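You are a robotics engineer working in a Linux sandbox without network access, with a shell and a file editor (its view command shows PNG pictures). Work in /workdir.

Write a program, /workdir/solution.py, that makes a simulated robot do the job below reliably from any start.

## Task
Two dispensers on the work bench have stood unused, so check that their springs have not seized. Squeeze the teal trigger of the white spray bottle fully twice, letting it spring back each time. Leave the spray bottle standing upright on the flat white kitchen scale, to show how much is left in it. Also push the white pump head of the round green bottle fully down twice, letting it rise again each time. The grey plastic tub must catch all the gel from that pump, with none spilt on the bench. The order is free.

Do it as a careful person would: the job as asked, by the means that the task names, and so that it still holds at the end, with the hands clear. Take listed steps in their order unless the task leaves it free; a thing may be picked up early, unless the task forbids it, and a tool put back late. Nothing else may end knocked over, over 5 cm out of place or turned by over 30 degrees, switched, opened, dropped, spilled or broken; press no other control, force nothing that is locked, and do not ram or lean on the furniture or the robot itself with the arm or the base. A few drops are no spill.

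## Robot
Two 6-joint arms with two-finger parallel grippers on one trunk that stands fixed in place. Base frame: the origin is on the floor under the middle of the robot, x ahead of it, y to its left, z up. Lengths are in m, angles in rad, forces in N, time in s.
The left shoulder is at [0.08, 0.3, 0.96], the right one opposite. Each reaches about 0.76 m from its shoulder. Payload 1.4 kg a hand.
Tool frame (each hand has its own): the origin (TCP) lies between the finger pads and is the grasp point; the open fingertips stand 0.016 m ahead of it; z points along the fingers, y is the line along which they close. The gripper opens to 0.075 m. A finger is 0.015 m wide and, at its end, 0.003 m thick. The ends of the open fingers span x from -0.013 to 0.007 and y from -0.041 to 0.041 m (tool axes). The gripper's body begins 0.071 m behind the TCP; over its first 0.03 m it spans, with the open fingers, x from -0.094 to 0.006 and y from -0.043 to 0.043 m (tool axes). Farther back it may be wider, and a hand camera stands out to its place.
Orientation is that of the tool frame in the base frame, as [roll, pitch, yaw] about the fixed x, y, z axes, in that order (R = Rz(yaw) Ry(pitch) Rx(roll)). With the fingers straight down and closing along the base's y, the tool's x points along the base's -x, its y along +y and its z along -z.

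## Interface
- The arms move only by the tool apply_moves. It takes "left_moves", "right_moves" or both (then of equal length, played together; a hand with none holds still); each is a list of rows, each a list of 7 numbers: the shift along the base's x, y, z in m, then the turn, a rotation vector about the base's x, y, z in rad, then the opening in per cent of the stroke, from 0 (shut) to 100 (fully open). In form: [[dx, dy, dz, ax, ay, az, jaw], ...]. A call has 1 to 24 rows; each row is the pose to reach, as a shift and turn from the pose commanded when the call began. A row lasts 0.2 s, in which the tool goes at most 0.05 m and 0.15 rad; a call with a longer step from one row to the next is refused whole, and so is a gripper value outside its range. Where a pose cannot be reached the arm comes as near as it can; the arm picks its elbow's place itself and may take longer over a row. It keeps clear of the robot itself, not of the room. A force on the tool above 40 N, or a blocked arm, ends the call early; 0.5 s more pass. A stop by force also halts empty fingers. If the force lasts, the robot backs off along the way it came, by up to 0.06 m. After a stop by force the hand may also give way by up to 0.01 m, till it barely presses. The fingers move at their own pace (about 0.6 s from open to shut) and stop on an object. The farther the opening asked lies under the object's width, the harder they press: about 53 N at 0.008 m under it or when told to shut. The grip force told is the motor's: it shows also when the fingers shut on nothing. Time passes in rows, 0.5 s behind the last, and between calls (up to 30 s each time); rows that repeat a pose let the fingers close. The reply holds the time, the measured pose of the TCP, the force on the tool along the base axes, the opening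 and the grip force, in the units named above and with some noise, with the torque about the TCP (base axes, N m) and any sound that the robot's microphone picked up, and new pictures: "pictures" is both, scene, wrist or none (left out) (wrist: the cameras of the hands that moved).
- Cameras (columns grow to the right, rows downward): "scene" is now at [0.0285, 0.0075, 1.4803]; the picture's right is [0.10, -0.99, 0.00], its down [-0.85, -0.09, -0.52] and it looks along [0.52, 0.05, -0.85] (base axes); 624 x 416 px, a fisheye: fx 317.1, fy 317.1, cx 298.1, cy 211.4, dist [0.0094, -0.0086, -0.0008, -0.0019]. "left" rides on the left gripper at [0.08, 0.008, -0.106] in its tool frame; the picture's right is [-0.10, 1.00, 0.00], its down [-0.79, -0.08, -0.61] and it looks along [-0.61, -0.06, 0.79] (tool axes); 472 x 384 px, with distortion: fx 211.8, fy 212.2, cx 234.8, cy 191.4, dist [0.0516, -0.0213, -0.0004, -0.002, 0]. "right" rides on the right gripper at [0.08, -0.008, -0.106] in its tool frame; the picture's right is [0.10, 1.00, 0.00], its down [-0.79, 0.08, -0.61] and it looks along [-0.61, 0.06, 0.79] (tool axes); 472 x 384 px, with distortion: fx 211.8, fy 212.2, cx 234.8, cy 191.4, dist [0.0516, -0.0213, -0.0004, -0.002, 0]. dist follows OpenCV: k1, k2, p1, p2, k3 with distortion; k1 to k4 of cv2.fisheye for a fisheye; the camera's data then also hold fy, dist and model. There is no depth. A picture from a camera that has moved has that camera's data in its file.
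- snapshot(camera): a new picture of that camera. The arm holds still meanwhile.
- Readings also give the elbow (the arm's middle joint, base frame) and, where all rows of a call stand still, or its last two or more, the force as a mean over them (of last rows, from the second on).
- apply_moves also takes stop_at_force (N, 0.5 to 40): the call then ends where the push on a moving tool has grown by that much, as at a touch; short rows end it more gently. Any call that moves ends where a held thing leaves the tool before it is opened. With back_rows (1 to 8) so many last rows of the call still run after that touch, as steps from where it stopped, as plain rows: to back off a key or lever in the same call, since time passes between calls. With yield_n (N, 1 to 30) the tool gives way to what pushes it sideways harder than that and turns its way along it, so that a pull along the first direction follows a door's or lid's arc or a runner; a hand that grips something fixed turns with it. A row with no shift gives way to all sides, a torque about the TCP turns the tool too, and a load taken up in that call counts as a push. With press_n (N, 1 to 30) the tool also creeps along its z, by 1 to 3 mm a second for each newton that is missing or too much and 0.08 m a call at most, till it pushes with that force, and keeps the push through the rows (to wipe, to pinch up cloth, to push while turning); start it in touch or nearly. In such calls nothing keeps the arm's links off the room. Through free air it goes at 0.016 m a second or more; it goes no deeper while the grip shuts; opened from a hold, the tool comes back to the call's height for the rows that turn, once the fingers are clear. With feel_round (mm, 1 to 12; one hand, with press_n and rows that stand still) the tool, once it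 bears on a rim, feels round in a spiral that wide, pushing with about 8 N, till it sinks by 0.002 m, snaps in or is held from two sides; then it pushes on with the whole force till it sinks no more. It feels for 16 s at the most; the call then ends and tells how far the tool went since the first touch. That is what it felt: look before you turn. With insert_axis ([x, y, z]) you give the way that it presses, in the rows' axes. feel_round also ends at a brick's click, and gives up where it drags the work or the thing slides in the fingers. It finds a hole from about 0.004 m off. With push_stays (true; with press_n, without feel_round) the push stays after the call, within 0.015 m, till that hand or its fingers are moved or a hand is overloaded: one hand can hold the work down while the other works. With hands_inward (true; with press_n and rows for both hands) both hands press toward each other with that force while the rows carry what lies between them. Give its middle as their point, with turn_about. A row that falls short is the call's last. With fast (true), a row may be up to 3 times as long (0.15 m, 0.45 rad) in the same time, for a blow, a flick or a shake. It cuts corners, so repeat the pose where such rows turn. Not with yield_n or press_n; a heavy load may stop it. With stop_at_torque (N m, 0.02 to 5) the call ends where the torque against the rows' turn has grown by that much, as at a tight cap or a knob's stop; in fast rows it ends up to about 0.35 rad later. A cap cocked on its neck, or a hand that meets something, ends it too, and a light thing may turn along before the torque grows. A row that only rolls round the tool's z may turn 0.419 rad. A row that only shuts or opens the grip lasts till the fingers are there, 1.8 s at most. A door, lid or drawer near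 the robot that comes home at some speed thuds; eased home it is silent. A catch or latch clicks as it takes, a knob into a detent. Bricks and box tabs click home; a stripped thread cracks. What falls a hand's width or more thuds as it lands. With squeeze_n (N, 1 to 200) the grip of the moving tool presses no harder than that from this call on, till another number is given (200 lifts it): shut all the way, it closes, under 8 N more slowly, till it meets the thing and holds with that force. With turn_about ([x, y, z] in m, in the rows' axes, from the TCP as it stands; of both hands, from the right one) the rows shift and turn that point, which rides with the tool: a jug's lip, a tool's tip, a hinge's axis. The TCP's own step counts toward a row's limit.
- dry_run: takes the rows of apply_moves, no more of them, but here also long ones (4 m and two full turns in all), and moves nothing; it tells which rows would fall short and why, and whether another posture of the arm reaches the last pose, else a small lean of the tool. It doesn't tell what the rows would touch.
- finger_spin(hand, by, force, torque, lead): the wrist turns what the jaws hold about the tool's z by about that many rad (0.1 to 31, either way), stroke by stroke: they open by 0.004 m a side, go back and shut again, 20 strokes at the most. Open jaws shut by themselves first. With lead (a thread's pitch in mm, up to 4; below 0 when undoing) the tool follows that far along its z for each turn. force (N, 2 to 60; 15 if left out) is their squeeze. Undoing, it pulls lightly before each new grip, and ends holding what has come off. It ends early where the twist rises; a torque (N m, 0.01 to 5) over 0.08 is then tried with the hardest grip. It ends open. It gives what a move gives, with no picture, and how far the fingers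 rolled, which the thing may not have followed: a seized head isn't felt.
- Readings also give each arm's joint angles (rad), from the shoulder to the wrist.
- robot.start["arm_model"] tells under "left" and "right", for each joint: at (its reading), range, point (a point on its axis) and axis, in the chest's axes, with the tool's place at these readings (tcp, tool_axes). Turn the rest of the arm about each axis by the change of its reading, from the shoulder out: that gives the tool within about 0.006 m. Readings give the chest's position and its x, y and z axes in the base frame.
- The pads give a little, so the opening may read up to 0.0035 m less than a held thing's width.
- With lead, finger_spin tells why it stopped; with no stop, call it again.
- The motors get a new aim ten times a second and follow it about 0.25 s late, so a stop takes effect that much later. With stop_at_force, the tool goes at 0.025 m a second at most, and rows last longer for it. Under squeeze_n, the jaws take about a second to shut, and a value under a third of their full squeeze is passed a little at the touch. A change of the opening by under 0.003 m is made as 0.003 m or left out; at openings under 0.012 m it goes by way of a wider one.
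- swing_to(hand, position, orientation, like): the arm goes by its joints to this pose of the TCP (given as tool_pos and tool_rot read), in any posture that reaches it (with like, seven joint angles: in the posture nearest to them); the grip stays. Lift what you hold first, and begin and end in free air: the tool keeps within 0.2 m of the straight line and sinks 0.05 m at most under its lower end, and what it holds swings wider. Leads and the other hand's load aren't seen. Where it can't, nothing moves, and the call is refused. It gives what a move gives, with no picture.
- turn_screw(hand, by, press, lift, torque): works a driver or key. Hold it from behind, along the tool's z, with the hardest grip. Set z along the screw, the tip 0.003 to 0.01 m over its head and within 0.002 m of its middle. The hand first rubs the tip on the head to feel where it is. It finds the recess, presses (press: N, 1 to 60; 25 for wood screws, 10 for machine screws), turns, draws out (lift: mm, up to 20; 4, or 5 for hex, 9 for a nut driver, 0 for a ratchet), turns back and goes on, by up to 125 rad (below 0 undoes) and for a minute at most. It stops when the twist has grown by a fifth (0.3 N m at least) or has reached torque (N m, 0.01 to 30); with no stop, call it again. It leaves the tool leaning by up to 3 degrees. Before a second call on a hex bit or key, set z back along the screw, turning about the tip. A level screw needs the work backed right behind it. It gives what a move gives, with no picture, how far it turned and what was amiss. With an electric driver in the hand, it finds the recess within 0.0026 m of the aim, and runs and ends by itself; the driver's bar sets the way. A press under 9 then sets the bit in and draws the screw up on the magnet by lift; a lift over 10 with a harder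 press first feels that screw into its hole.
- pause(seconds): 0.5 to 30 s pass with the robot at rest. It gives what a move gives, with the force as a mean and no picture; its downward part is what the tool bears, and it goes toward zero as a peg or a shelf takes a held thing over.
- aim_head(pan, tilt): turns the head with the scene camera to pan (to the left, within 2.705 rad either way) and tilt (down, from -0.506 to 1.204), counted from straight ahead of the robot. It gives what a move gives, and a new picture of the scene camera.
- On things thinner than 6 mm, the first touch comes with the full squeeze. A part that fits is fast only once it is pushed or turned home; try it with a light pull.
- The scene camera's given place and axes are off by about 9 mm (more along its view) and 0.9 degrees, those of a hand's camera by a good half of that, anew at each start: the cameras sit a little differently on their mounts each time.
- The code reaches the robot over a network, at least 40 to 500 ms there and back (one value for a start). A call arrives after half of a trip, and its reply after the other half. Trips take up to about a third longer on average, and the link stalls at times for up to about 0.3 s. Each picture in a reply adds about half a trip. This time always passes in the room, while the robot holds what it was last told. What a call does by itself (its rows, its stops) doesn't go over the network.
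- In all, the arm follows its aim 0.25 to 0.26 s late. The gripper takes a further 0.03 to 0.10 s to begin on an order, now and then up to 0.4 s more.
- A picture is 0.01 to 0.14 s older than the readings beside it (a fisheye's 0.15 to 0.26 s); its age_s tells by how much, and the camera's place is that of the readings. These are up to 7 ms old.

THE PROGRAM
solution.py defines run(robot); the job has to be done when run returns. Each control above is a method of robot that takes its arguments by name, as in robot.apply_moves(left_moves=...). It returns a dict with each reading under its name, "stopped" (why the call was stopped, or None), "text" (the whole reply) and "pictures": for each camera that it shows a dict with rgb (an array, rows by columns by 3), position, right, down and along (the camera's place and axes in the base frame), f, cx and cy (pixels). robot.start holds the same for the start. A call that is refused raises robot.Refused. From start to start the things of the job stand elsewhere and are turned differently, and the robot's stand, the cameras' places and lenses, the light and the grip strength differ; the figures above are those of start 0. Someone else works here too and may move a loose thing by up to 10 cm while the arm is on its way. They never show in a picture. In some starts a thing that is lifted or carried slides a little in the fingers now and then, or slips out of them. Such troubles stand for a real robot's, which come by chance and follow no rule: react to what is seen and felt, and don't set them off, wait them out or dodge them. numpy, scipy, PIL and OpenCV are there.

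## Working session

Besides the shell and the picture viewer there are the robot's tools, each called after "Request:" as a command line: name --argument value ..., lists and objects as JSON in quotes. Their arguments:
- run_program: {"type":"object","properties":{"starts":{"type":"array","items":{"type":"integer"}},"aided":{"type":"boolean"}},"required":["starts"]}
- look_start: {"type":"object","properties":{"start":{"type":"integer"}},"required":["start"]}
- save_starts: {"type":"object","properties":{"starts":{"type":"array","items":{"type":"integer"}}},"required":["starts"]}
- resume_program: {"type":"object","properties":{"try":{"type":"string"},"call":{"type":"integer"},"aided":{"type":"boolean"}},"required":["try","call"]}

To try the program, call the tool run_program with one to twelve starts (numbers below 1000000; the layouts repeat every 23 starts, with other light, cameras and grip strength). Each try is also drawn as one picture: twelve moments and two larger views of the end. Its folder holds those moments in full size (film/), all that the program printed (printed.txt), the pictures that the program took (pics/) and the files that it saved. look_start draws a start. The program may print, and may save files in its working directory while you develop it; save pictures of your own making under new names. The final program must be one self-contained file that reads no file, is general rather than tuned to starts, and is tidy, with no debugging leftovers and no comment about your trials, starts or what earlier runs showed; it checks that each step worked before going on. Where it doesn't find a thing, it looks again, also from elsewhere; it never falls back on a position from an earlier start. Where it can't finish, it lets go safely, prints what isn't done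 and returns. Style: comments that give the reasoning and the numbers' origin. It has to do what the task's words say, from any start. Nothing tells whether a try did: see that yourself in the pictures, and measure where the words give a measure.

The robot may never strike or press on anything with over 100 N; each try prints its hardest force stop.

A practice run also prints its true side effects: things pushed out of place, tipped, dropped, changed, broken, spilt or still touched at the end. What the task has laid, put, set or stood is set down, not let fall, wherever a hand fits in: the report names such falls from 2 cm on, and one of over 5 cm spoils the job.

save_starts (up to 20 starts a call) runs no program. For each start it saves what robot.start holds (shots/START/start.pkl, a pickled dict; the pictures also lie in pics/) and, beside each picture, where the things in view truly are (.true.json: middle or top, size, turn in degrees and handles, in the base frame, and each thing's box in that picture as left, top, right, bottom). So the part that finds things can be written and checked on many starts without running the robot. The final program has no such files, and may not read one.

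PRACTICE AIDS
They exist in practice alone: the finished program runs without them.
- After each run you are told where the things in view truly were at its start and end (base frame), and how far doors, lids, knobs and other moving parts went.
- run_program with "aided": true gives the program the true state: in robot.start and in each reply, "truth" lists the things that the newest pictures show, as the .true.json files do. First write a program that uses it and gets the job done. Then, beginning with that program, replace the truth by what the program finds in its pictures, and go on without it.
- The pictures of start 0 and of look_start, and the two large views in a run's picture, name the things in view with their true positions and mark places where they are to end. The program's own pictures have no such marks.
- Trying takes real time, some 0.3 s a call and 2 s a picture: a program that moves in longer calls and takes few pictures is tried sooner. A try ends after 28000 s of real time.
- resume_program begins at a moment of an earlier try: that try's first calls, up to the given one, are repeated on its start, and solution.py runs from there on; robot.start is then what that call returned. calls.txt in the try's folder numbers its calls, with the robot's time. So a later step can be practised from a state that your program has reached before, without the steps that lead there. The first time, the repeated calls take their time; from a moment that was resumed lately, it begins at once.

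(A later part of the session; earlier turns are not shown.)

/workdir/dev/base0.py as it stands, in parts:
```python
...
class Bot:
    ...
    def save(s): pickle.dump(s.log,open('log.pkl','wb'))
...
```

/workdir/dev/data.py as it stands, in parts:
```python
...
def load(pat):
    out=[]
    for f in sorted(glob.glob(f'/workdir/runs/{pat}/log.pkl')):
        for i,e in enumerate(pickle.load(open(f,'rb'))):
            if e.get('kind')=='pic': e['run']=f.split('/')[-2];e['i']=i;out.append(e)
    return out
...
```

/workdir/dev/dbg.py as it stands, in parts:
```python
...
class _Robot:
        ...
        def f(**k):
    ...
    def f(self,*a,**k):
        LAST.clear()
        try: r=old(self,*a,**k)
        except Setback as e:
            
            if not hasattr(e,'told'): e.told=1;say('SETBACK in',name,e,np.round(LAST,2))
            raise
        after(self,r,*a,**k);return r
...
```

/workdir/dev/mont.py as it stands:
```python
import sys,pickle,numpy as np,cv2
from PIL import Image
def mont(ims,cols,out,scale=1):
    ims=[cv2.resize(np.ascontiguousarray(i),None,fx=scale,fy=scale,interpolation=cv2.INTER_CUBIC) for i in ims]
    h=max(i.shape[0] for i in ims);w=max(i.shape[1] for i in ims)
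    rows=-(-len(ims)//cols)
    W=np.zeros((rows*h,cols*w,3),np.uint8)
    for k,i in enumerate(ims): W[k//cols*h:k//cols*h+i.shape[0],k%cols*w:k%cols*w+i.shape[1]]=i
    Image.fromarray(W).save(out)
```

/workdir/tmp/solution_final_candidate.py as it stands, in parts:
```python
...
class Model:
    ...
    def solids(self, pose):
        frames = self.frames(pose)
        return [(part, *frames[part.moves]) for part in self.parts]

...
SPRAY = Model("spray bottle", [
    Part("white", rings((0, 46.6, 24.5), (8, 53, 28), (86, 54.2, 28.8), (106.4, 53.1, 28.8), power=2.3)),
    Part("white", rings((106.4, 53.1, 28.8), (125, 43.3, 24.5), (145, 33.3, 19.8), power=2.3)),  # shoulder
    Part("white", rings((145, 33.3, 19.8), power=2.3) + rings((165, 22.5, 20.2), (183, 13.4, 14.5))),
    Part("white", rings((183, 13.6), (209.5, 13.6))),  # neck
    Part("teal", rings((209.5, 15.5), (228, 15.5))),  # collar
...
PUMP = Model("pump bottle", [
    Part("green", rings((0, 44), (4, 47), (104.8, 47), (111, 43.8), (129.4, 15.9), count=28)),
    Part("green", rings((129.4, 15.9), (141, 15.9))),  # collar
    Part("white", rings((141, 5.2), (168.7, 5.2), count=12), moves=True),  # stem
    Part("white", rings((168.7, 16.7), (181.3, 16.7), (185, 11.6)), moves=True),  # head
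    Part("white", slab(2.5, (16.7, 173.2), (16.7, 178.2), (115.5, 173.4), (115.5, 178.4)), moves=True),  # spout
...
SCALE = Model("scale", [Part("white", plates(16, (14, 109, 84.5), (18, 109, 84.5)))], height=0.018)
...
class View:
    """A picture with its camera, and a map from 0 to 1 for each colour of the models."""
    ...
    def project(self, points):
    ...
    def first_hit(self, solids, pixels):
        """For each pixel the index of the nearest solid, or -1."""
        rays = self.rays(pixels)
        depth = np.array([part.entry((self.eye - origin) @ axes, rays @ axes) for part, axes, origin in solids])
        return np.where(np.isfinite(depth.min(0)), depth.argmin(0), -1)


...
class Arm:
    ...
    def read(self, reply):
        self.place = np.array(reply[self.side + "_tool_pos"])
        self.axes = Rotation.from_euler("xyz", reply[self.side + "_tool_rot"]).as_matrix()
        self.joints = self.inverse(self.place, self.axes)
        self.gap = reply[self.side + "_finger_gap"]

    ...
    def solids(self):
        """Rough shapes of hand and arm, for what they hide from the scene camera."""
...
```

```bash
cd /workdir && python - <<'E'
from PIL import Image
import glob
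fs=sorted(glob.glob('runs/043_start250/pics/*_left.png'))[2:]
print(len(fs),[f[-12:-9] for f in fs])
ims=[Image.open(f) for f in fs[:12]]
W,H=ims[0].size
m=Image.new('RGB',(W*4,H*3))
for i,im in enumerate(ims): m.paste(im,((i%4)*W,(i//4)*H))
m.save('tmp/m250.png')
E
sed -n 52,75p runs/043_start250/calls.txt | cut -c1-200; cat dev/dbg.py; ls dev; cat sum.py
```

```text
48 ['058', '060', '064', '066', '076', '079', '082', '084', '092', '095', '097', '099', '109', '113', '116', '119', '127', '130', '132', '134', '143', '147', '149', '151', '159', '161', '164', '167', '176', '179', '181', '184', '192', '194', '196', '200', '209', '212', '214', '217', '225', '228', '230', '233', '243', '246', '248', '250']
52 76.4 s apply_moves
53 77.2 s apply_moves
54 77.4 s snapshot
55 79.0 s apply_moves
56 79.1 s snapshot
57 81.2 s apply_moves
58 85.7 s apply_moves
59 86.5 s apply_moves
60 87.6 s aim_head
61 87.8 s snapshot
62 92.3 s apply_moves
63 93.2 s apply_moves
64 93.3 s snapshot
65 96.9 s apply_moves
66 97.7 s apply_moves
67 97.8 s snapshot
68 99.8 s apply_moves
69 99.9 s snapshot
70 101.6 s apply_moves
71 101.7 s snapshot
72 103.9 s apply_moves
73 108.3 s apply_moves
74 109.2 s apply_moves
75 110.3 s aim_head


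# ---- debugging wrapper (development only)
import pickle as _pk
LOG=[];TRUTH={}
def _th(n):
    return TRUTH.get(n)
def _true(model):
    n={SPRAY:'spray bottle',PUMP:'stain gel pump bottle',SCALE:'kitchen scale',TUB:'drip tub'}.get(model);s=_th(n)
    if not s: return None
    yaw=np.radians(s['yaw']+{SPRAY:180,PUMP:-90,SCALE:90,TUB:-90}[model])
    z=s['centre'][2]+{SPRAY:.08,PUMP:.07,SCALE:.009,TUB:.05}[model]
    j=_th({SPRAY:'spray bottle trigger',PUMP:'stain gel pump'}.get(model))
    return np.array([*s['centre'][:2],z,yaw,0,0,j['now']/(20 if model is SPRAY else .013) if j else 0]),s.get('tilt')
def _cmp(model,pose):
    t=_true(model)
    if t is None: return 'pose %s'%np.round(pose,3)
    d=pose-t[0];d[3]=wrap(d[3])
    return 'true %s yaw %.0f tilt %s | off %s trav %.2f/%.2f'%(t[0][:3].round(3),np.degrees(wrap(t[0][3])),t[1],(d[:6]*1000).round().astype(int),pose[6],t[0][6])
class _Robot:
    def __init__(s,r): s.r=r;s.start=r.start;s.Refused=r.Refused;s.n=0;s.clock=0
    def __getattr__(s,name):
        def f(**k):
            res=getattr(s.r,name)(**k);s.n+=1;s.clock=res.get('clock',s.clock)
            T=res.get('truth')
            if T and res.get('pictures'):
                for t in (T['things'] if isinstance(T,dict) else T): TRUTH[t['name']]=t
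            if name=='snapshot': LOG.append(dict(kind='pic',n=s.n,cam=k['camera'],pic=res['pictures'][k['camera']],truth=T,fits=[]))
            if name=='apply_moves':
                h='left' if 'left_moves' in k else 'right'
                LOG.append(dict(kind='move',hand=h,n=s.n,rows=k[h+'_moves'],res={a:b for a,b in res.items() if a not in('pictures','truth')}))
                if res.get('heard','click')!='click': say('SOUND',res['heard'])
            return res
        return f
OUT=[]
def say(*a): OUT.append('%3d %5.1f '%(ROBOT.n,ROBOT.clock)+' '.join(map(str,a)))
def _pic(): return next(e for e in LOG[::-1] if e['kind']=='pic')
_track,_search=track,search
LAST=[]
def track(view,model,*a):
    r=_track(view,model,*a);LAST.append(r[1]);_pic()['fits'].append((model.name,r[0].copy(),r[1],view.eye.copy(),view.axes.copy(),a[0].copy()));return r
def search(view,model,*a):
    r=_search(view,model,*a);LAST.append(-r[1]);(r[0] is None or _pic()["fits"].append((model.name,r[0].copy(),r[1],view.eye.copy(),view.axes.copy(),None)));return r
def _wrap(cls,name,after):
    old=getattr(cls,name)
    def f(self,*a,**k):
        LAST.clear()
        try: r=old(self,*a,**k)
        except Setback as e:
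            
            if not hasattr(e,'told'): e.told=1;say('SETBACK in',name,e,np.round(LAST,2))
            raise
        after(self,r,*a,**k);return r
    setattr(cls,name,f)
def _after_sight(arm,r,model,*a,**k):
    _pic().update(p=arm.place,R=arm.axes,gap=arm.gap,pose=r.copy())
    say('  sight',model.name[:5],np.round(LAST,2),_cmp(model,r),'tcp',(within(model,r,arm.place)*1000).round(1),'gap %.1f'%(arm.gap*1000),'load %.1f'%arm.load if arm.load else '','lag %.3f'%np.linalg.norm(arm.forward(arm.aim)[0]-arm.place) if arm.side=='right' else '')
_wrap(Arm,'sight',_after_sight)
_wrap(Arm,'calibrate',lambda arm,r:say('mount',arm.side,(arm.mount*1000).round(1),np.round(LAST,2)))
_wrap(Arm,'forget',lambda arm,r:say('  forget',arm.side))
def _after_look(job,r,*models):
    say('scene',np.round(LAST,2),*['\n            %s %s'%(m.name[:5],_cmp(m,r[m]) if m in r else 'MISSING') for m in models])
    if SPRAY in r and SCALE in r: say('   foot on pan',((within(SCALE,r[SCALE],spot(SPRAY,r[SPRAY],np.zeros(3)))-PAN)*1000).round(),'lean',((r[SPRAY]-r[SCALE])[4:6]*1000).round())
_wrap(Job,'look',_after_look)
_wrap(Job,'carry',lambda job,r,*a,**k:say('   carried',np.round(a[:1],3),k,'load %.1f'%job.left.load,'lag',(job.left.aim-job.left.joints).round(3),'q',job.left.joints.round(2),'z %.3f gap %.1f'%(job.left.place[2],1000*job.left.gap)))
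_wrap(Job,'set_down',lambda job,r,*a:say('   set down: drop %.3f z %.3f'%(a[0],job.left.place[2])))
_wrap(Arm,'set_jaw',lambda arm,r,*a:say('   jaw',a[0],'gap %.1f'%(1000*arm.gap),r,'' if len(a)<2 or not a[1][2]<-.005 else 'down%.0f'%(-1000*a[1][2])))
_wrap(Job,'ranged',lambda job,r,m,o,h:say('   over tub %.3f'%over_tub(r,job.seen[TUB])) if m is PUMP else say('   ranged h %.0f'%(1000*h),_cmp(SPRAY,r),'on pan',((within(SCALE,job.seen[SCALE],spot(SPRAY,r,np.zeros(3)))-PAN)*1000).round(),ground_under(r,job.seen[SCALE])))
_sk=Job.sinking
def _sinking(self,gap):
    e=self.seen[SPRAY][:3];r=_sk(self,gap);ray,e=self.seen[SPRAY][:3]-self.eye,e-self.eye
    say('   sunk %.1f'%(1000*(e[2]-ray[2]*(ray[:2]@e[:2])/(ray[:2]@ray[:2]))));return r
Job.sinking=_sinking
for _n in('pump','weigh','squeeze','straighten'): _wrap(Job,_n,lambda job,r,*a,_n=_n:say('==',_n,'returned'))
_wrap(Job,'close_in',lambda job,r,pose,point,angle,*a:say('   closed in: angle %.0f heading %.0f'%(np.degrees(angle),np.degrees(wrap(pose[3]+angle))),'joints',job.left.joints.round(2)))
_run=run
def run(robot):
    global ROBOT
    ROBOT=_Robot(robot);np.set_printoptions(suppress=True,linewidth=200)
    try: _run(ROBOT)
    finally:
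        _pk.dump(LOG,open('log.pkl','wb'));open('trace.txt','w').write('\n'.join(OUT)+'\n')
arm.py
base0.py
base1.py
bundle.py
c_body.py
c_flat.py
c_h0.py
c_h1.py
c_hand.py
c_pump.py
c_spray.py
cam.py
data.py
dbg.py
e1.py
e10.py
e11.py
e12.py
e13.py
e14.py
e15.py
e2.py
e3.py
e4.py
e5.py
e6.py
e7.py
e8.py
e9.py
inject.py
kin.py
lib.py
lib1.py
models.py
mont.py
opt.py
pumponly.py
setpar.py
t1.py
t_b2.py
t_back.py
t_body.py
t_clear.py
t_crop.py
t_ease.py
t_fin.py
t_flip.py
t_gain.py
t_key.py
t_key2.py
t_lag.py
t_lag2.py
t_lag3.py
t_lean.py
t_lean2.py
t_lift.py
t_low.py
t_moved.py
t_over.py
t_p.py
t_post.py
t_pres.py
t_room.py
t_rows.py
t_search.py
t_slide.py
t_stroke.py
t_travel.py
t_tub.py
t_tub2.py
t_tub3.py
t_tub4.py
t_tub5.py
t_var.py
t_wr.py
t_wrist.py
v1.py
views.py
vis.py
import sys,re,glob
# one short block per run: setbacks, pump depths, grips, loads, weak matches
for pat in sys.argv[1:]:
  for d in sorted(glob.glob(f'/workdir/runs/{pat}*')):
    T=open(d+'/trace.txt').read().split('\n');out=[];low={}
    pump=[];prev=False;last=''
    for l in T:
        m=re.search(r'sight (\w+) *\[([^\]]*)\]',l)
        if m:
            v=max(map(float,m[2].split()));low[m[1]]=min(low.get(m[1],1),v)
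            if m[1]=='pump':
                t=re.search(r'trav (\S+?)(?:/(\S+))? .*lag (\S+)',l) or re.search(r' (\S+)\]() tcp.*lag (\S+)',l)
                if t and float(t[3])>.09: pump.append('%s/%s@%s'%(t[1][:4],t[2],t[3][2:]))
                elif pump and pump[-1]!='|': pump.append('|')
        elif 'SETBACK' in l or 'SOUND' in l or 'INJECTED' in l or 'spray MISSING' in l or 'forget' in l and int(l.split()[0])>0: out.append('\n   !! '+' '.join(l.split())+'\n')
        elif 'closed in' in l: out.append('in(%s,%s)'%tuple(re.search(r'angle (\S+) heading (\S+)',l).groups()))
        elif ' jaw ' in l and ('down' in l or not 'jaw 100' in l and not 'jaw 66' in l): out.append('gap'+' '.join(l.split()[5:]))
        elif "'turned'" in l: out.append('T'+re.search(r'turned.: (?:np.float64.)?([-.0-9]+)',l)[1][:5])
        elif 'carried' in l and 'load 0.0' not in l: out.append('L'+re.search(r'load (\S+)',l)[1])
        elif 'sunk' in l: out.append('s'+l.split()[-1])
        elif 'set down' in l: out.append('DOWN'+last)
        elif 'ranged' in l:
            last=re.sub(r'[ .]+',' ',re.search(r'pan (\[[^\]]*\])',l)[1])
            if prev and out[-1:]!=[last]: out.append(last)
            prev=False
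        elif 'returned' in l: prev=True
    print(d.split('/')[-1],'calls',T[-2].split()[0],'low',low,'|',open(d+'/printed.txt').read().strip().split('\n')[-1][:100]);print('  pump',' '.join(pump));print('  ',' '.join(out))
```

View /workdir/tmp/m250.png

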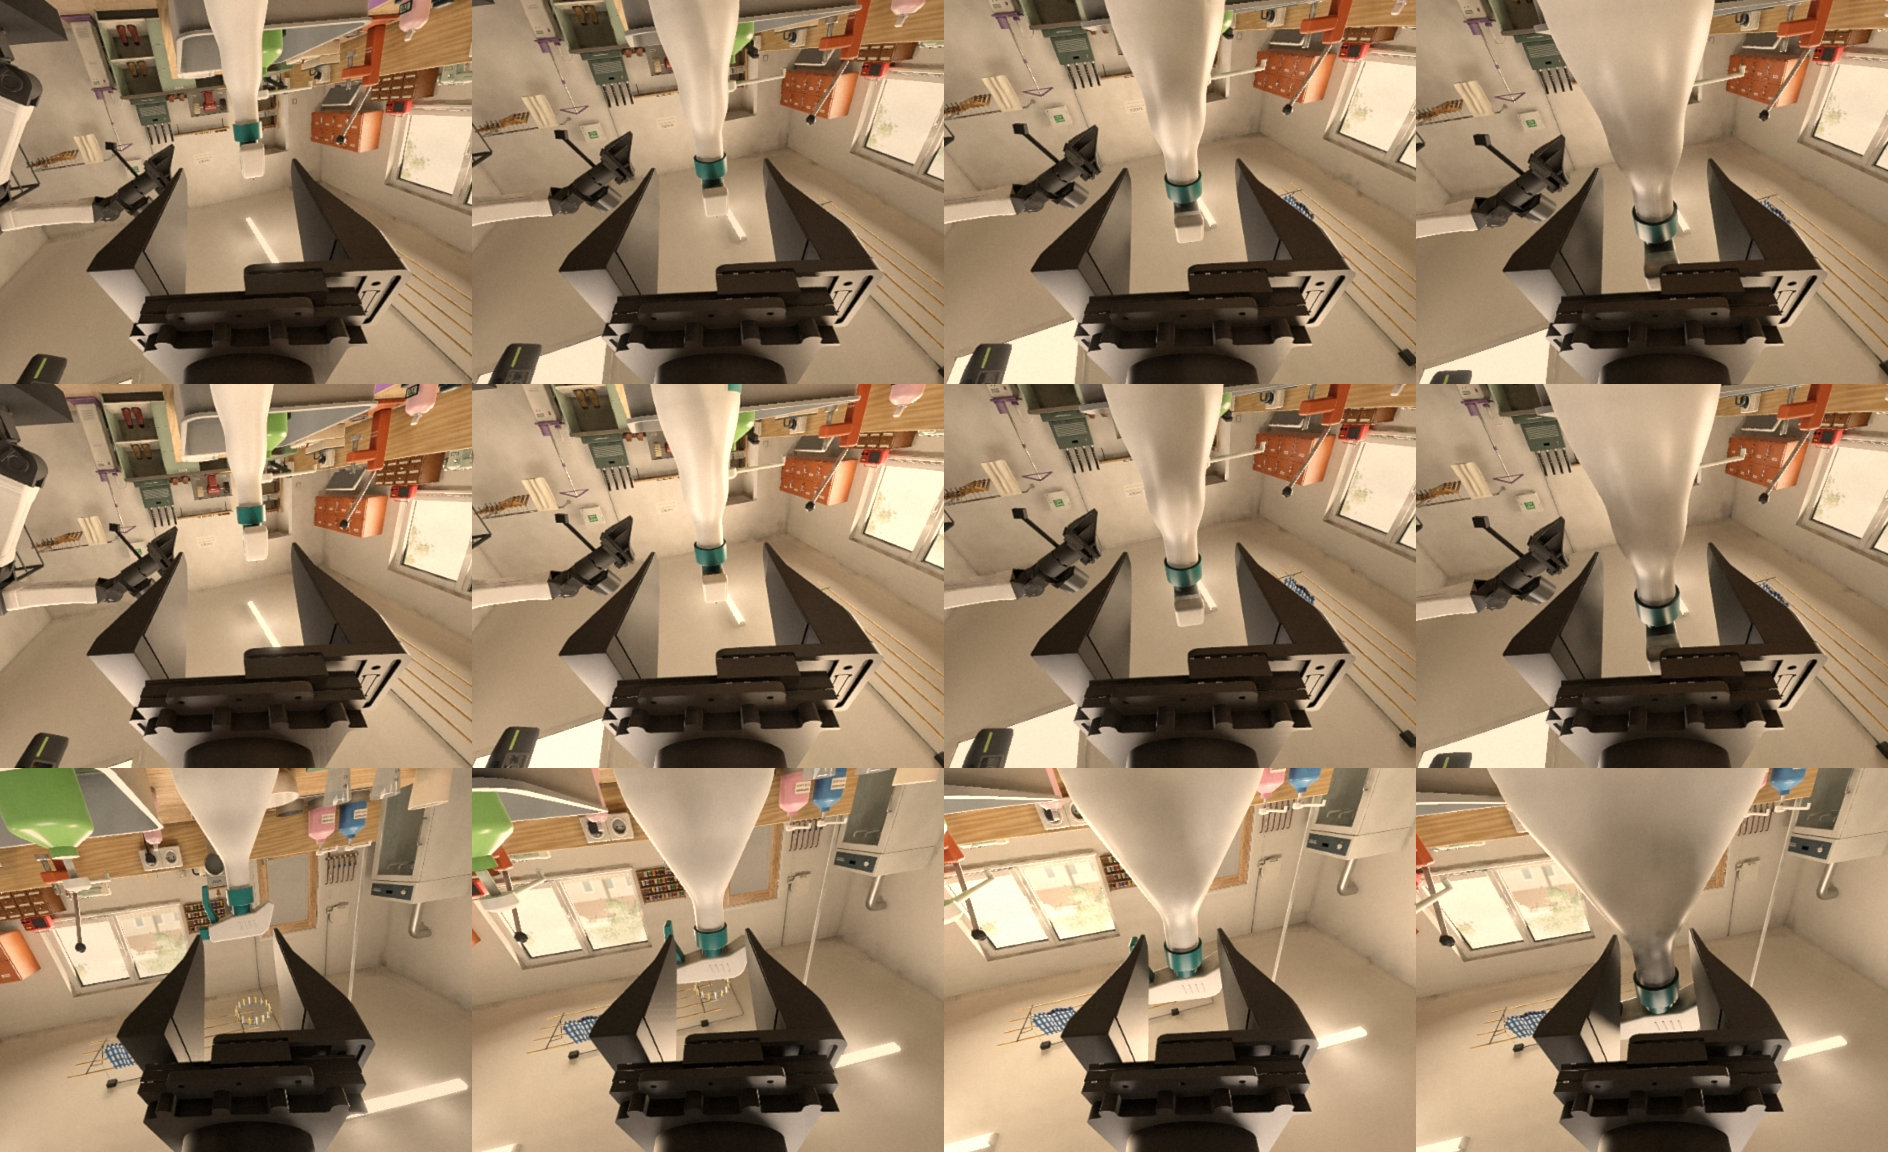

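```bash
cd /workdir && ls runs/*/log.pkl | wc -l; ls runs/*/log.pkl | tail -50 | tr '\n' ' '; cat runs/043_start250/pics/066_left.json; ls shots | wc -l; nproc; python - <<'E'
import numpy as np, cv2, glob
from PIL import Image
# colour of the bottle's body in the last close-up before each first grasp
for f,(x,y) in (('runs/043_start250/pics/066_left.png',(235,80)),('runs/043_start250/pics/099_left.png',(235,80))):
    a=np.array(Image.open(f)).astype(float)[...,:3]
    c=np.median(a[y-30:y+30,x-25:x+25].reshape(-1,3),0);print(f,c,(c.max()-c.min())/(c.max()+10), 'median of picture',np.median(a.reshape(-1,3),0))
E
```

```text
127
runs/032_start60/log.pkl runs/032_start61/log.pkl runs/032_start62/log.pkl runs/032_start63/log.pkl runs/032_start85/log.pkl runs/032_start86/log.pkl runs/033_start109/log.pkl runs/033_start82/log.pkl runs/033_start83/log.pkl runs/033_start86/log.pkl runs/034_start109/log.pkl runs/034_start36/log.pkl runs/034_start63/log.pkl runs/034_start82/log.pkl runs/034_start83/log.pkl runs/034_start86/log.pkl runs/035_start63/log.pkl runs/035_start78/log.pkl runs/035_start79/log.pkl runs/035_start80/log.pkl runs/035_start81/log.pkl runs/035_start84/log.pkl runs/035_start92/log.pkl runs/035_start93/log.pkl runs/035_start94/log.pkl runs/035_start95/log.pkl runs/036_start100/log.pkl runs/036_start101/log.pkl runs/036_start102/log.pkl runs/036_start103/log.pkl runs/036_start96/log.pkl runs/036_start97/log.pkl runs/036_start98/log.pkl runs/036_start99/log.pkl runs/038_start19/log.pkl runs/038_start22/log.pkl runs/040_start1/log.pkl runs/040_start19/log.pkl runs/040_start22/log.pkl runs/040_start57/log.pkl runs/040_start85/log.pkl runs/040_start96/log.pkl runs/041_start104/log.pkl runs/041_start105/log.pkl runs/041_start106/log.pkl runs/041_start41/log.pkl runs/041_start42/log.pkl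 runs/041_start43/log.pkl runs/041_start44/log.pkl runs/041_start45/log.pkl {"position": [0.4442, 0.1791, 0.9688], "right": [0.9593, 0.2709, 0.0793], "down": [-0.2235, 0.5571, 0.7997], "along": [0.1724, -0.7849, 0.5951], "f": 211.8, "cx": 234.8, "cy": 191.4, "fy": 212.2, "dist": [0.0516, -0.0213, -0.0004, -0.002, 0], "model": "radial", "age_s": 0.033}33
2
runs/043_start250/pics/066_left.png [193. 166. 137.] 0.27586206896551724 median of picture [162. 136. 108.]
runs/043_start250/pics/099_left.png [138. 119.  95.] 0.2905405405405405 median of picture [169. 143. 115.]
```

```bash
cd /workdir && cat dev/t_gain.py dev/t_var.py dev/t_wr.py | head -120
```

```text
import sys,pickle,glob
from lib import *
exec(open('/workdir/src/3_arm.py').read());exec(open('/workdir/src/4_job.py').read())
from multiprocessing import Pool
def arms(res):
    out=[]
    for s,o in(('left',1),('right',-1)):
        a=Arm.__new__(Arm);a.side=s;a.outward=o;a.shoulder=np.array([.06,.3*o,.96]);a.read(res);out+=a.solids()
    return out
def one(d):
    L=pickle.load(open(d+'/log.pkl','rb'));res=None;done=set();row=[]
    for e in L:
        if e['kind']=='move': res=e['res'];continue
        if e['cam']!='scene': continue
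        names={f[0] for f in e['fits']}
        for ms in((PUMP,TUB),(SPRAY,SCALE)):
            if ms[0].name in names and ms not in done:
                done.add(ms);rgb=e['pic']['rgb'].astype(np.float32);top=np.percentile(rgb.max(2),[50,90,98]);out=[]
                for g in(1,235/top[2],.8):
                    v=View(dict(e['pic'],rgb=np.clip(rgb*g,0,255)));v.screens=arms(res)
                    for m in ms:
                        p,mt=search(v,m,*WANTED[m][:3]);v.screens+=m.solids(p)
                        ref=max((f for f in e['fits'] if f[0]==m.name),key=lambda f:f[2])[1]
                        out.append('%.2f%s'%(mt,'!' if np.linalg.norm(p[:2]-ref[:2])>.03 or m in(PUMP,SPRAY) and abs(wrap(p[3]-ref[3]))>.3 else ' '))
                    out.append('|')
                row.append('%s %s'%(top.round().astype(int),' '.join(out)))
    return d[-7:]+' '+'  '.join(row)
if __name__=='__main__':
    for r in Pool(4).imap(one,sorted(sum((glob.glob(f'/workdir/runs/{p}*') for p in sys.argv[1:]),[]))): print(r,flush=True)
import sys,os
os.environ['OMP_NUM_THREADS']='1';os.environ['OPENBLAS_NUM_THREADS']='1'
from multiprocessing import Pool
import c_body,lib
from c_body import *
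cv2.setNumThreads(1)
SRC=open('/workdir/src/2_vision.py').read()
def variant(name):
    s=SRC
    if 'dark' in name:
        s=s.replace('''            "black": 1 - ramp(top, 50, 130)}''','''            "black": 1 - ramp(top, 50, 130)}
        if not self.fisheye: self.maps["teal"]=np.maximum(self.maps["teal"],0.6*(1-ramp(top,35,70))*ramp(g-r,-2,4))''')
    if 'flat' in name: s=s.replace('return pose, line.weight @ (np.minimum(2 * trust, 1) * on_edge) / line.weight.sum()','return pose, np.mean(np.minimum(2 * trust, 1) * on_edge)')
    if 'floor' in name: s=s.replace('gate = 0.15 * own[:, :-8] +','gate = 0.1 * (self.colour=="teal")[:,None] + 0.15 * own[:, :-8] +')
    g=dict(vars(lib));exec(s,g);return g
items=[it for p in('022*','023*') for it in items016(p) if it['e'].get('pose') is not None and it['e']['gap']>.04]
items=sorted(items,key=lambda it:max(f[2] for f in it['e']['fits']));items=items[:40]+items[40::3]
def job(name):
    g=variant(name);rng=np.random.default_rng(0);right=[];wrong=[];err=[];rec=0
    wide=[.02,.02,.02,.1,.06,.06,0]
    for it in items:
        v=g['View'](it['e']['pic']);v.eye=it['view'].eye;v.screens=it['view'].screens;P=it['e']['pose'].copy();P[6]=0
        pr=P+rng.normal(size=7)*[.003,.003,.003,.03,.01,.01,0]
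        p,m=g['track'](v,SPRAY,pr,[.005,.005,.005,.06,.015,.015,0],24);right.append(m);err.append(np.linalg.norm((p-P)[:3]))
        a=rng.uniform(0,7);pr=P+np.r_[rng.uniform(.03,.1)*np.array([np.cos(a),np.sin(a)]),0,rng.normal()*.2,0,0,0]
        p,m=g['track'](v,SPRAY,pr,wide,56)
        if np.linalg.norm((p-P)[:3])>.015: wrong.append(m)
        else: rec+=1
    return '%-12s right %s wrong %s err %s recovered %d'%(name,(100*np.percentile(right,[0,5,20,50])).round(),(100*np.sort(wrong)[-8:]).round(),(1000*np.percentile(err,[50,90,100])).round(1),rec)
print(len(items))
with Pool(4) as p: print('\n'.join(p.map(job,['base','flat','dark','floor','dark floor','dark flat'])))
import sys,pickle,glob
from lib import *
N={'spray bottle':'spray bottle','tub':'drip tub','scale':'kitchen scale'}
for d in sorted(sum((glob.glob(f'/workdir/runs/{p}*') for p in sys.argv[1:]),[])):
    try: L=pickle.load(open(d+'/log.pkl','rb'))
    except Exception: continue
    for e in L:
        if e['kind']!='pic' or not e['truth'] or e['cam']!='scene': continue
        T={t['name']:t for t in (e['truth']['things'] if isinstance(e['truth'],dict) else e['truth'])}
        for k in N:
            F=[f for f in e['fits'] if f[0]==k]
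            if not F: continue
            f=max(F,key=lambda f:f[2]);t=T.get(N[k])
            bad=t is None or np.linalg.norm(f[1][:2]-t['centre'][:2])>.045
            if bad and f[2]>.5 or not bad and f[2]<.76: print(d[-11:],e['n'],k,'BAD' if bad else 'ok',[round(float(g[2]),2) for g in F],(f[1][:3]*100).round(),t and t['centre'])
```

```bash
cd /workdir/dev && cat lib.py | head -30; cat > t_cast.py <<'E'
import sys,pickle,glob,os
os.environ['OMP_NUM_THREADS']='1'
from lib import *
from multiprocessing import Pool
def lc(c): return np.log(np.array([c[...,0],c[...,2]]).T+1)-np.log(c[...,1]+1)[...,None]
def est_median(rgb):
    p=rgb[::3,::3].reshape(-1,3);t=p.max(1);p=p[(t>100)&(t<250)]
    return np.median(lc(p),0)
def est_low(rgb,q=50):
    p=rgb[::3,::3].reshape(-1,3);t=p.max(1);p=p[(t>100)&(t<250)]
    s=(p.max(1)-p.min(1))/p.max(1);return np.median(lc(p[s<=np.percentile(s,q)]),0)
def one(d):
    L=pickle.load(open(d+'/log.pkl','rb'));out=[]
    for e in L:
        if e['kind']!='pic' or not e.get('fits'): continue
        for name,M,parts in(('spray bottle',SPRAY,[0,1,2,3]),('pump bottle',PUMP,[2,3]),('scale',SCALE,[0])):
            F=[f for f in e['fits'] if f[0]==name]
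            if not F: continue
            f=max(F,key=lambda f:f[2])
            if f[2]<.5: continue
            v=View(e['pic']);v.eye,v.axes=f[3],f[4];rgb=e['pic']['rgb'].astype(np.float32)
            H,W=rgb.shape[:2];st=2 if M is PUMP or v.fisheye else 6
            c=v.project(f[1][:3]);R=60 if v.fisheye else 120
            px=np.stack(np.meshgrid(np.arange(max(0,int(c[0])-R),min(W,int(c[0])+R),st),np.arange(max(0,int(c[1])-R),min(H,int(c[1])+R),st)),-1).reshape(-1,2)
            if not len(px): continue
            k=np.isin(v.first_hit(M.solids(f[1]),px),parts)
            if k.sum()<20: continue
            col=np.median(rgb[px[k,1],px[k,0]],0)
            out.append((d[-11:],e['cam'],name,lc(col),est_median(rgb),est_low(rgb),est_low(rgb,100/3),col))
    return out
if __name__=='__main__':
    ds=[os.path.dirname(p) for p in sorted(glob.glob('/workdir/runs/0[34]*/log.pkl'))]
    with Pool(2) as p: R=sum(p.map(one,ds),[])
    pickle.dump(R,open('../tmp/cast.pkl','wb'));np.set_printoptions(suppress=True,precision=3,linewidth=200)
    print(len(ds))
    for key in sorted({r[1:3] for r in R}):
        S=[r for r in R if r[1:3]==key];A=np.array([r[3] for r in S]);print(key,len(S))
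        q=[0,2,50,98,100]
        print('   raw      r',np.percentile(A[:,0],q),'b',np.percentile(A[:,1],q))
        for i,n in((4,'median'),(5,'low50'),(6,'low33')):
            B=A-np.array([r[i] for r in S]);print('   %-8s r'%n,np.percentile(B[:,0],q),'b',np.percentile(B[:,1],q))
E
time python t_cast.py
```

```text
import os
os.environ['OMP_NUM_THREADS']='1';os.environ['OPENBLAS_NUM_THREADS']='1'
for f in('0_head','1_models','2_vision'): exec(open(f'/workdir/src/{f}.py').read())
from data import *
from mont import mont
np.set_printoptions(precision=1,suppress=True,linewidth=170)
def tp(e,w):
    p=true_pose(e,w)
    if p is not None: p[6]/={'spray':np.radians(20),'pump':.013}.get(w,1)
    return p
_S={(e['run'],e['cam']):e for e in starts()};_M={}
def mount(e):
    n=e['run'].split('start')[-1];k=(n,e['cam'])
    if k not in _M:
        s=_S[k] if not(e['cam']=='right' and int(n)%23==2) else e
        v=View(s['pic']);v.eye=s['R'].T@(v.eye-s['p']);v.axes=s['R'].T@v.axes;v.screens=[(PALM,np.eye(3),np.array([.003,0,.018]))]
        _M[k]=track(v,fingers(s['gap']),np.zeros(7),[.005,.005,.005,0,0,0,0],36)[0][:3]
    return _M[k]
def view_of(e):
    v=View(e['pic'])
    if e['cam']!='scene':
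        v.eye=v.eye-e['R']@mount(e)
        v.screens=[(p,e['R'],e['p']) for p in fingers(e['gap']).parts+[PALM]]
    return v
def draw(view,model,pose,size=400,pad=14,full=False):
    l=Outline(view,model,pose)
    box=np.r_[0,0,view.rgb.shape[1::-1]] if full or l.count==0 else np.r_[np.maximum(l.pixels.min(0)-pad,0),l.pixels.max(0)+pad].astype(int)
    im=view.rgb[box[1]:box[3],box[0]:box[2]].astype(np.uint8);scale=size/max(im.shape[:2])
    im=cv2.resize(im,None,fx=scale,fy=scale,interpolation=cv2.INTER_CUBIC)
    if l.count:
60
('left', 'spray bottle') 850
   raw      r [-0.08  -0.068  0.009  0.066  0.096] b [-0.101 -0.084 -0.022  0.047  0.064]
   median   r [-0.057 -0.042 -0.013  0.027  0.037] b [-0.041 -0.015  0.032  0.067  0.081]
   low50    r [-0.048 -0.036 -0.005  0.034  0.051] b [-0.052 -0.032  0.015  0.055  0.079]
   low33    r [-0.051 -0.036  0.     0.038  0.057] b [-0.062 -0.039  0.007  0.053  0.077]
('right', 'pump bottle') 567
   raw      r [-0.124 -0.091 -0.017  0.026  0.053] b [-0.161 -0.113 -0.021  0.028  0.042]
   median   r [-0.098 -0.068 -0.038  0.003  0.019] b [-0.054 -0.027  0.05   0.085  0.093]
   low50    r [-0.092 -0.065 -0.033  0.006  0.018] b [-0.082 -0.056  0.022  0.064  0.072]
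   low33    r [-0.091 -0.058 -0.02   0.02   0.037] b [-0.104 -0.074  0.01   0.062  0.073]
('scene', 'pump bottle') 153
   raw      r [-0.071 -0.066 -0.007  0.084  0.092] b [-0.121 -0.114 -0.005  0.037  0.042]
   median   r [-0.122 -0.115 -0.073 -0.05  -0.042] b [0.097 0.1   0.123 0.163 0.179]
   low50    r [-0.045 -0.038 -0.016  0.     0.009] b [0.018 0.019 0.046 0.067 0.075]
   low33    r [-0.04  -0.032 -0.012  0.     0.009] b [0.005 0.01  0.026 0.056 0.06 ]
('scene', 'scale') 859
   raw      r [-0.054 -0.046  0.     0.104  0.224] b [-0.146 -0.064 -0.015  0.02   0.133]
   median   r [-0.094 -0.092 -0.059 -0.036  0.181] b [0.068 0.08  0.106 0.159 0.208]
   low50    r [-0.02  -0.015 -0.005  0.005  0.224] b [-0.003  0.009  0.026  0.074  0.14 ]
   low33    r [-0.025 -0.013 -0.002  0.009  0.224] b [-0.015 -0.005  0.009  0.06   0.133]
('scene', 'spray bottle') 613
   raw      r [-0.074 -0.063  0.     0.122  0.134] b [-0.201 -0.186 -0.01   0.038  0.05 ]
   median   r [-0.101 -0.092 -0.061  0.04   0.051] b [-0.06  -0.044  0.11   0.145  0.152]
   low50    r [-0.049 -0.032 -0.012  0.122  0.134] b [-0.148 -0.133  0.033  0.059  0.066]
   low33    r [-0.048 -0.033 -0.009  0.122  0.138] b [-0.169 -0.154  0.017  0.053  0.065]
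real	0m51.727s
user	1m36.107s
sys	0m2.453s
```

```bash
cd /workdir/dev && cat > t_cast2.py <<'E'
import sys,pickle,glob,os,time
from lib import *
from multiprocessing import Pool
def tint(rgb,share,its):
    px=rgb[::4,::4].reshape(-1,3)+1
    px=px[(px.max(1)>np.percentile(px.max(1),30))&(px.max(1)<252)]
    px=px/px.mean(1,keepdims=True);t=np.ones(3)
    for _ in range(its):
        off=np.ptp(px/t,axis=1);t=np.median(px[off<=np.quantile(off,share)],axis=0)
    return t
def lc(c): return np.log(np.array([c[0],c[2]])/c[1])
V=[(.33,1),(.33,4),(.33,8),(.5,4),(.5,8),(.25,8)]
def one(d):
    L=pickle.load(open(d+'/log.pkl','rb'));out=[];rng=np.random.default_rng(1)
    for e in [e for e in L if e['kind']=='pic' and e.get('fits')][::3]:
        for name,M,parts in(('spray bottle',SPRAY,[0,1,2,3]),('pump bottle',PUMP,[2,3]),('scale',SCALE,[0])):
            F=[f for f in e['fits'] if f[0]==name]
            if not F: continue
            f=max(F,key=lambda f:f[2])
            if f[2]<(.8 if e['cam']=='scene' else .5): continue
            v=View(e['pic']);v.eye,v.axes=f[3],f[4];rgb=e['pic']['rgb'].astype(np.float32)
            H,W=rgb.shape[:2];st=2 if M is PUMP or v.fisheye else 6
            c=v.project(f[1][:3]);R=60 if v.fisheye else 120
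            px=np.stack(np.meshgrid(np.arange(max(0,int(c[0])-R),min(W,int(c[0])+R),st),np.arange(max(0,int(c[1])-R),min(H,int(c[1])+R),st)),-1).reshape(-1,2)
            if not len(px): continue
            k=np.isin(v.first_hit(M.solids(f[1]),px),parts)
            if k.sum()<20: continue
            for cname,g in(('none',(0,0)),('warm',(.2,-.25)),('cold',(-.2,.25)),('green',(-.15,-.15)),('pink',(.12,.12))):
                im=np.clip(rgb*np.exp([g[0],0,g[1]]).astype(np.float32),0,255)
                col=np.median(im[px[k,1],px[k,0]],0)
                out.append((e['cam'],name,cname,[(lambda c:np.ptp(c)/(c.max()+10))(col/t) for t in [np.ones(3)]+[tint(im,*a) for a in V]]))
    return out
if __name__=='__main__':
    ds=[os.path.dirname(p) for p in sorted(glob.glob('/workdir/runs/0[34]*/log.pkl'))][::2]
    with Pool(2) as p: R=sum(p.map(one,ds),[])
    print('saturation left on the white thing, 50/100 %: raw',V)
    for key in sorted({r[:3] for r in R}):
        A=np.array([r[3] for r in R if r[:3]==key]);print('%-6s %-13s %-6s'%key,len(A),'  '.join('%.2f/%.2f'%(a,b) for a,b in np.percentile(A,[50,100],axis=0).T))
E
time python t_cast2.py
```

```text
saturation left on the white thing, 50/100 %: raw [(0.33, 1), (0.33, 4), (0.33, 8), (0.5, 4), (0.5, 8), (0.25, 8)]
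left   spray bottle  cold   136 0.32/0.41  0.07/0.18  0.05/0.14  0.05/0.15  0.05/0.15  0.05/0.15  0.05/0.14
left   spray bottle  green  136 0.16/0.20  0.02/0.10  0.02/0.10  0.02/0.11  0.03/0.11  0.03/0.11  0.02/0.10
left   spray bottle  none   136 0.04/0.14  0.02/0.10  0.02/0.10  0.02/0.11  0.03/0.11  0.03/0.11  0.02/0.10
left   spray bottle  pink   136 0.12/0.18  0.02/0.13  0.02/0.15  0.03/0.16  0.03/0.16  0.04/0.16  0.02/0.15
left   spray bottle  warm   136 0.36/0.44  0.02/0.20  0.02/0.21  0.03/0.22  0.03/0.22  0.04/0.22  0.02/0.22
right  pump bottle   cold   102 0.33/0.38  0.12/0.22  0.10/0.15  0.08/0.13  0.08/0.13  0.08/0.13  0.10/0.18
right  pump bottle   green  102 0.16/0.25  0.04/0.09  0.06/0.12  0.06/0.12  0.07/0.13  0.07/0.13  0.05/0.12
right  pump bottle   none   102 0.04/0.14  0.04/0.09  0.06/0.13  0.06/0.13  0.07/0.13  0.07/0.13  0.05/0.12
right  pump bottle   pink   102 0.10/0.14  0.04/0.10  0.06/0.13  0.06/0.13  0.07/0.13  0.07/0.13  0.06/0.12
right  pump bottle   warm   102 0.35/0.42  0.03/0.12  0.06/0.17  0.06/0.17  0.08/0.18  0.08/0.18  0.06/0.17
scene  pump bottle   cold   10 0.32/0.36  0.27/0.32  0.23/0.31  0.22/0.31  0.21/0.28  0.20/0.28  0.25/0.32
scene  pump bottle   green  10 0.15/0.18  0.04/0.07  0.06/0.07  0.06/0.08  0.06/0.08  0.06/0.08  0.04/0.08
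scene  pump bottle   none   10 0.03/0.08  0.05/0.07  0.06/0.08  0.06/0.08  0.06/0.08  0.06/0.08  0.06/0.08
scene  pump bottle   pink   10 0.11/0.13  0.05/0.08  0.07/0.08  0.07/0.08  0.07/0.09  0.07/0.09  0.07/0.09
scene  pump bottle   warm   10 0.33/0.37  0.05/0.06  0.07/0.08  0.07/0.08  0.07/0.09  0.07/0.09  0.07/0.09
scene  scale         cold   135 0.29/0.36  0.24/0.32  0.22/0.31  0.22/0.31  0.20/0.29  0.19/0.29  0.23/0.32
scene  scale         green  135 0.14/0.24  0.01/0.05  0.02/0.07  0.02/0.08  0.03/0.07  0.03/0.07  0.02/0.07
scene  scale         none   135 0.02/0.21  0.01/0.05  0.02/0.07  0.03/0.08  0.03/0.07  0.03/0.07  0.02/0.08
scene  scale         pink   135 0.11/0.21  0.02/0.07  0.03/0.09  0.04/0.09  0.04/0.09  0.04/0.09  0.03/0.09
scene  scale         warm   135 0.34/0.48  0.05/0.16  0.07/0.17  0.07/0.17  0.08/0.17  0.08/0.17  0.07/0.18
scene  spray bottle  cold   91 0.34/0.39  0.29/0.35  0.27/0.34  0.27/0.34  0.25/0.31  0.25/0.31  0.28/0.34
scene  spray bottle  green  91 0.15/0.23  0.03/0.07  0.04/0.08  0.04/0.08  0.04/0.09  0.04/0.09  0.04/0.06
scene  spray bottle  none   91 0.03/0.19  0.03/0.08  0.04/0.08  0.04/0.10  0.04/0.10  0.04/0.10  0.04/0.08
scene  spray bottle  pink   91 0.12/0.19  0.04/0.09  0.05/0.11  0.05/0.11  0.05/0.11  0.05/0.11  0.04/0.12
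scene  spray bottle  warm   91 0.34/0.47  0.03/0.12  0.05/0.13  0.05/0.13  0.05/0.13  0.05/0.13  0.05/0.13
real	1m10.128s
user	2m13.992s
sys	0m1.033s
```

Request:
save_starts --starts '[300,301,302,303,304,305,306,307,308,309,310,311,312,313,314,315,316,317,318,250]'

```text
shots/300: start.pkl, pics/000_scene.true.json, pics/000_right.true.json, pics/000_left.true.json
shots/301: start.pkl, pics/000_scene.true.json, pics/000_right.true.json, pics/000_left.true.json
shots/302: start.pkl, pics/000_scene.true.json, pics/000_right.true.json, pics/000_left.true.json
shots/303: start.pkl, pics/000_scene.true.json, pics/000_right.true.json, pics/000_left.true.json
shots/304: start.pkl, pics/000_scene.true.json, pics/000_right.true.json, pics/000_left.true.json
shots/305: start.pkl, pics/000_scene.true.json, pics/000_right.true.json, pics/000_left.true.json
shots/306: start.pkl, pics/000_scene.true.json, pics/000_right.true.json, pics/000_left.true.json
shots/307: start.pkl, pics/000_scene.true.json, pics/000_right.true.json, pics/000_left.true.json
shots/308: start.pkl, pics/000_scene.true.json, pics/000_right.true.json, pics/000_left.true.json
shots/309: start.pkl, pics/000_scene.true.json, pics/000_right.true.json, pics/000_left.true.json
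shots/310: start.pkl, pics/000_scene.true.json, pics/000_right.true.json, pics/000_left.true.json
shots/311: start.pkl, pics/000_scene.true.json, pics/000_right.true.json, pics/000_left.true.json
shots/312: start.pkl, pics/000_scene.true.json, pics/000_right.true.json, pics/000_left.true.json
shots/313: start.pkl, pics/000_scene.true.json, pics/000_right.true.json, pics/000_left.true.json
shots/314: start.pkl, pics/000_scene.true.json, pics/000_right.true.json, pics/000_left.true.json
shots/315: start.pkl, pics/000_scene.true.json, pics/000_right.true.json, pics/000_left.true.json
shots/316: start.pkl, pics/000_scene.true.json, pics/000_right.true.json, pics/000_left.true.json
shots/317: start.pkl, pics/000_scene.true.json, pics/000_right.true.json, pics/000_left.true.json
shots/318: start.pkl, pics/000_scene.true.json, pics/000_right.true.json, pics/000_left.true.json
shots/250: start.pkl, pics/000_scene.true.json, pics/000_right.true.json, pics/000_left.true.json
```

```bash
cd /workdir/dev && python - <<'E'
s=open('t_cast2.py').read()
a=s.index('def tint');b=s.index('def lc')
s=s[:a]+'''def tint(rgb,lo,hi,kind):
    px=rgb[::3,::3].reshape(-1,3)+1
    px=px[px.max(1)<250]
    br=px[:,2] if kind=='b' else px.prod(1)
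    a,b=np.percentile(br,[lo,hi]);t=np.median((px/px.mean(1,keepdims=True))[(br>=a)&(br<=b)],axis=0)
    return t
'''+s[b:]
s=s.replace("V=[(.33,1),(.33,4),(.33,8),(.5,4),(.5,8),(.25,8)]","V=[(97,100,'p'),(90,100,'p'),(97,100,'b'),(90,100,'b'),(75,100,'b'),(50,100,'b')]")
open('t_cast3.py','w').write(s)
E
time python t_cast3.py
python - <<'E'
import glob,numpy as np,json
from PIL import Image
fs={}
for f in glob.glob('/workdir/runs/*/pics/000_*.png')+glob.glob('/workdir/shots/*/pics/000_*.png'):
    n=int(f.split('/')[3].split('start')[-1]);fs[n,f[:-4].split('_')[-1]]=f
for cam in('scene','left','right'):
    R=[]
    for (n,c),f in fs.items():
        if c!=cam: continue
        a=np.array(Image.open(f)).astype(float)[...,:3];m=a.reshape(-1,3).mean(0)
        R.append((n,np.log(m[0]/m[1]),np.log(m[2]/m[1]),m.mean()))
    R=np.array(R);R[:,1:3]-=np.median(R[:,1:3],0);print(cam,len(R))
    w=R[:,1]-R[:,2];o=np.argsort(w);print('  cold',[(int(R[i,0]),round(w[i],2)) for i in o[:5]],'warm',[(int(R[i,0]),round(w[i],2)) for i in o[-5:]])
    o=np.argsort(R[:,3]);print('  dark',[(int(R[i,0]),int(R[i,3])) for i in o[:5]],'bright',[(int(R[i,0]),int(R[i,3])) for i in o[-5:]])
E
```

```text
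saturation left on the white thing, 50/100 %: raw [(97, 100, 'p'), (90, 100, 'p'), (97, 100, 'b'), (90, 100, 'b'), (75, 100, 'b'), (50, 100, 'b')]
left   spray bottle  cold   136 0.32/0.41  0.02/0.15  0.02/0.15  0.02/0.17  0.02/0.16  0.03/0.16  0.04/0.15
left   spray bottle  green  136 0.16/0.20  0.03/0.13  0.02/0.11  0.03/0.13  0.02/0.11  0.02/0.09  0.03/0.09
left   spray bottle  none   136 0.04/0.14  0.02/0.12  0.02/0.09  0.03/0.12  0.02/0.10  0.02/0.08  0.03/0.09
left   spray bottle  pink   136 0.12/0.18  0.02/0.12  0.02/0.13  0.02/0.10  0.02/0.12  0.02/0.14  0.03/0.15
left   spray bottle  warm   136 0.36/0.44  0.02/0.18  0.02/0.20  0.03/0.16  0.02/0.19  0.02/0.21  0.04/0.22
right  pump bottle   cold   102 0.33/0.38  0.06/0.20  0.06/0.12  0.05/0.11  0.05/0.11  0.06/0.12  0.06/0.13
right  pump bottle   green  102 0.16/0.25  0.03/0.11  0.04/0.10  0.03/0.11  0.04/0.10  0.05/0.11  0.06/0.12
right  pump bottle   none   102 0.04/0.14  0.03/0.11  0.04/0.10  0.03/0.11  0.03/0.10  0.05/0.11  0.06/0.12
right  pump bottle   pink   102 0.10/0.14  0.04/0.11  0.05/0.11  0.03/0.32  0.04/0.09  0.05/0.11  0.06/0.12
right  pump bottle   warm   102 0.35/0.42  0.04/0.14  0.05/0.16  0.03/0.34  0.05/0.15  0.05/0.16  0.06/0.17
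scene  pump bottle   cold   10 0.32/0.36  0.14/0.20  0.16/0.21  0.05/0.06  0.04/0.07  0.04/0.09  0.05/0.11
scene  pump bottle   green  10 0.15/0.18  0.02/0.03  0.02/0.04  0.02/0.03  0.02/0.03  0.06/0.09  0.09/0.11
scene  pump bottle   none   10 0.03/0.08  0.02/0.03  0.02/0.06  0.02/0.03  0.02/0.04  0.06/0.09  0.09/0.11
scene  pump bottle   pink   10 0.11/0.13  0.02/0.04  0.07/0.14  0.02/0.03  0.04/0.07  0.08/0.10  0.10/0.11
scene  pump bottle   warm   10 0.33/0.37  0.02/0.04  0.09/0.10  0.02/0.04  0.05/0.07  0.08/0.09  0.09/0.11
scene  scale         cold   135 0.29/0.36  0.06/0.20  0.10/0.20  0.06/0.16  0.05/0.14  0.04/0.14  0.04/0.12
scene  scale         green  135 0.14/0.24  0.01/0.04  0.01/0.04  0.01/0.05  0.01/0.04  0.03/0.07  0.06/0.14
scene  scale         none   135 0.02/0.21  0.01/0.04  0.01/0.05  0.01/0.05  0.01/0.04  0.03/0.07  0.06/0.14
scene  scale         pink   135 0.11/0.21  0.01/0.08  0.03/0.23  0.01/0.08  0.01/0.08  0.04/0.09  0.06/0.15
scene  scale         warm   135 0.34/0.48  0.05/0.18  0.09/0.26  0.05/0.15  0.06/0.16  0.08/0.18  0.10/0.20
scene  spray bottle  cold   91 0.34/0.39  0.12/0.28  0.15/0.29  0.02/0.10  0.04/0.13  0.06/0.14  0.07/0.15
scene  spray bottle  green  91 0.15/0.23  0.01/0.05  0.02/0.07  0.01/0.05  0.01/0.06  0.04/0.11  0.06/0.13
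scene  spray bottle  none   91 0.03/0.19  0.01/0.06  0.02/0.07  0.01/0.05  0.01/0.06  0.04/0.11  0.06/0.13
scene  spray bottle  pink   91 0.12/0.19  0.02/0.07  0.04/0.11  0.01/0.06  0.02/0.07  0.05/0.12  0.07/0.13
scene  spray bottle  warm   91 0.34/0.47  0.01/0.12  0.06/0.13  0.01/0.11  0.03/0.12  0.05/0.13  0.07/0.14
scene 140
  cold [(22, np.float64(-0.12)), (235, np.float64(-0.1)), (310, np.float64(-0.09)), (307, np.float64(-0.09)), (318, np.float64(-0.09))] warm [(241, np.float64(0.09)), (69, np.float64(0.09)), (238, np.float64(0.1)), (78, np.float64(0.18)), (19, np.float64(0.27))]
  dark [(101, 96), (55, 96), (19, 101), (34, 107), (238, 110)] bright [(84, 152), (248, 152), (12, 154), (242, 156), (300, 159)]
left 140
  cold [(37, np.float64(-0.17)), (95, np.float64(-0.14)), (236, np.float64(-0.11)), (102, np.float64(-0.1)), (22, np.float64(-0.1))] warm [(69, np.float64(0.11)), (33, np.float64(0.12)), (43, np.float64(0.12)), (305, np.float64(0.12)), (250, np.float64(0.32))]
  dark [(16, 89), (241, 90), (19, 93), (101, 95), (69, 96)] bright [(74, 136), (49, 136), (8, 142), (105, 147), (73, 154)]
right 140
  cold [(308, np.float64(-0.16)), (36, np.float64(-0.14)), (97, np.float64(-0.11)), (52, np.float64(-0.1)), (73, np.float64(-0.09))] warm [(94, np.float64(0.09)), (69, np.float64(0.09)), (16, np.float64(0.12)), (25, np.float64(0.12)), (315, np.float64(0.16))]
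  dark [(230, 83), (101, 83), (69, 84), (51, 84), (44, 86)] bright [(106, 128), (93, 130), (312, 130), (59, 140), (244, 151)]
real	0m33.897s
user	0m57.721s
sys	0m1.625s
```

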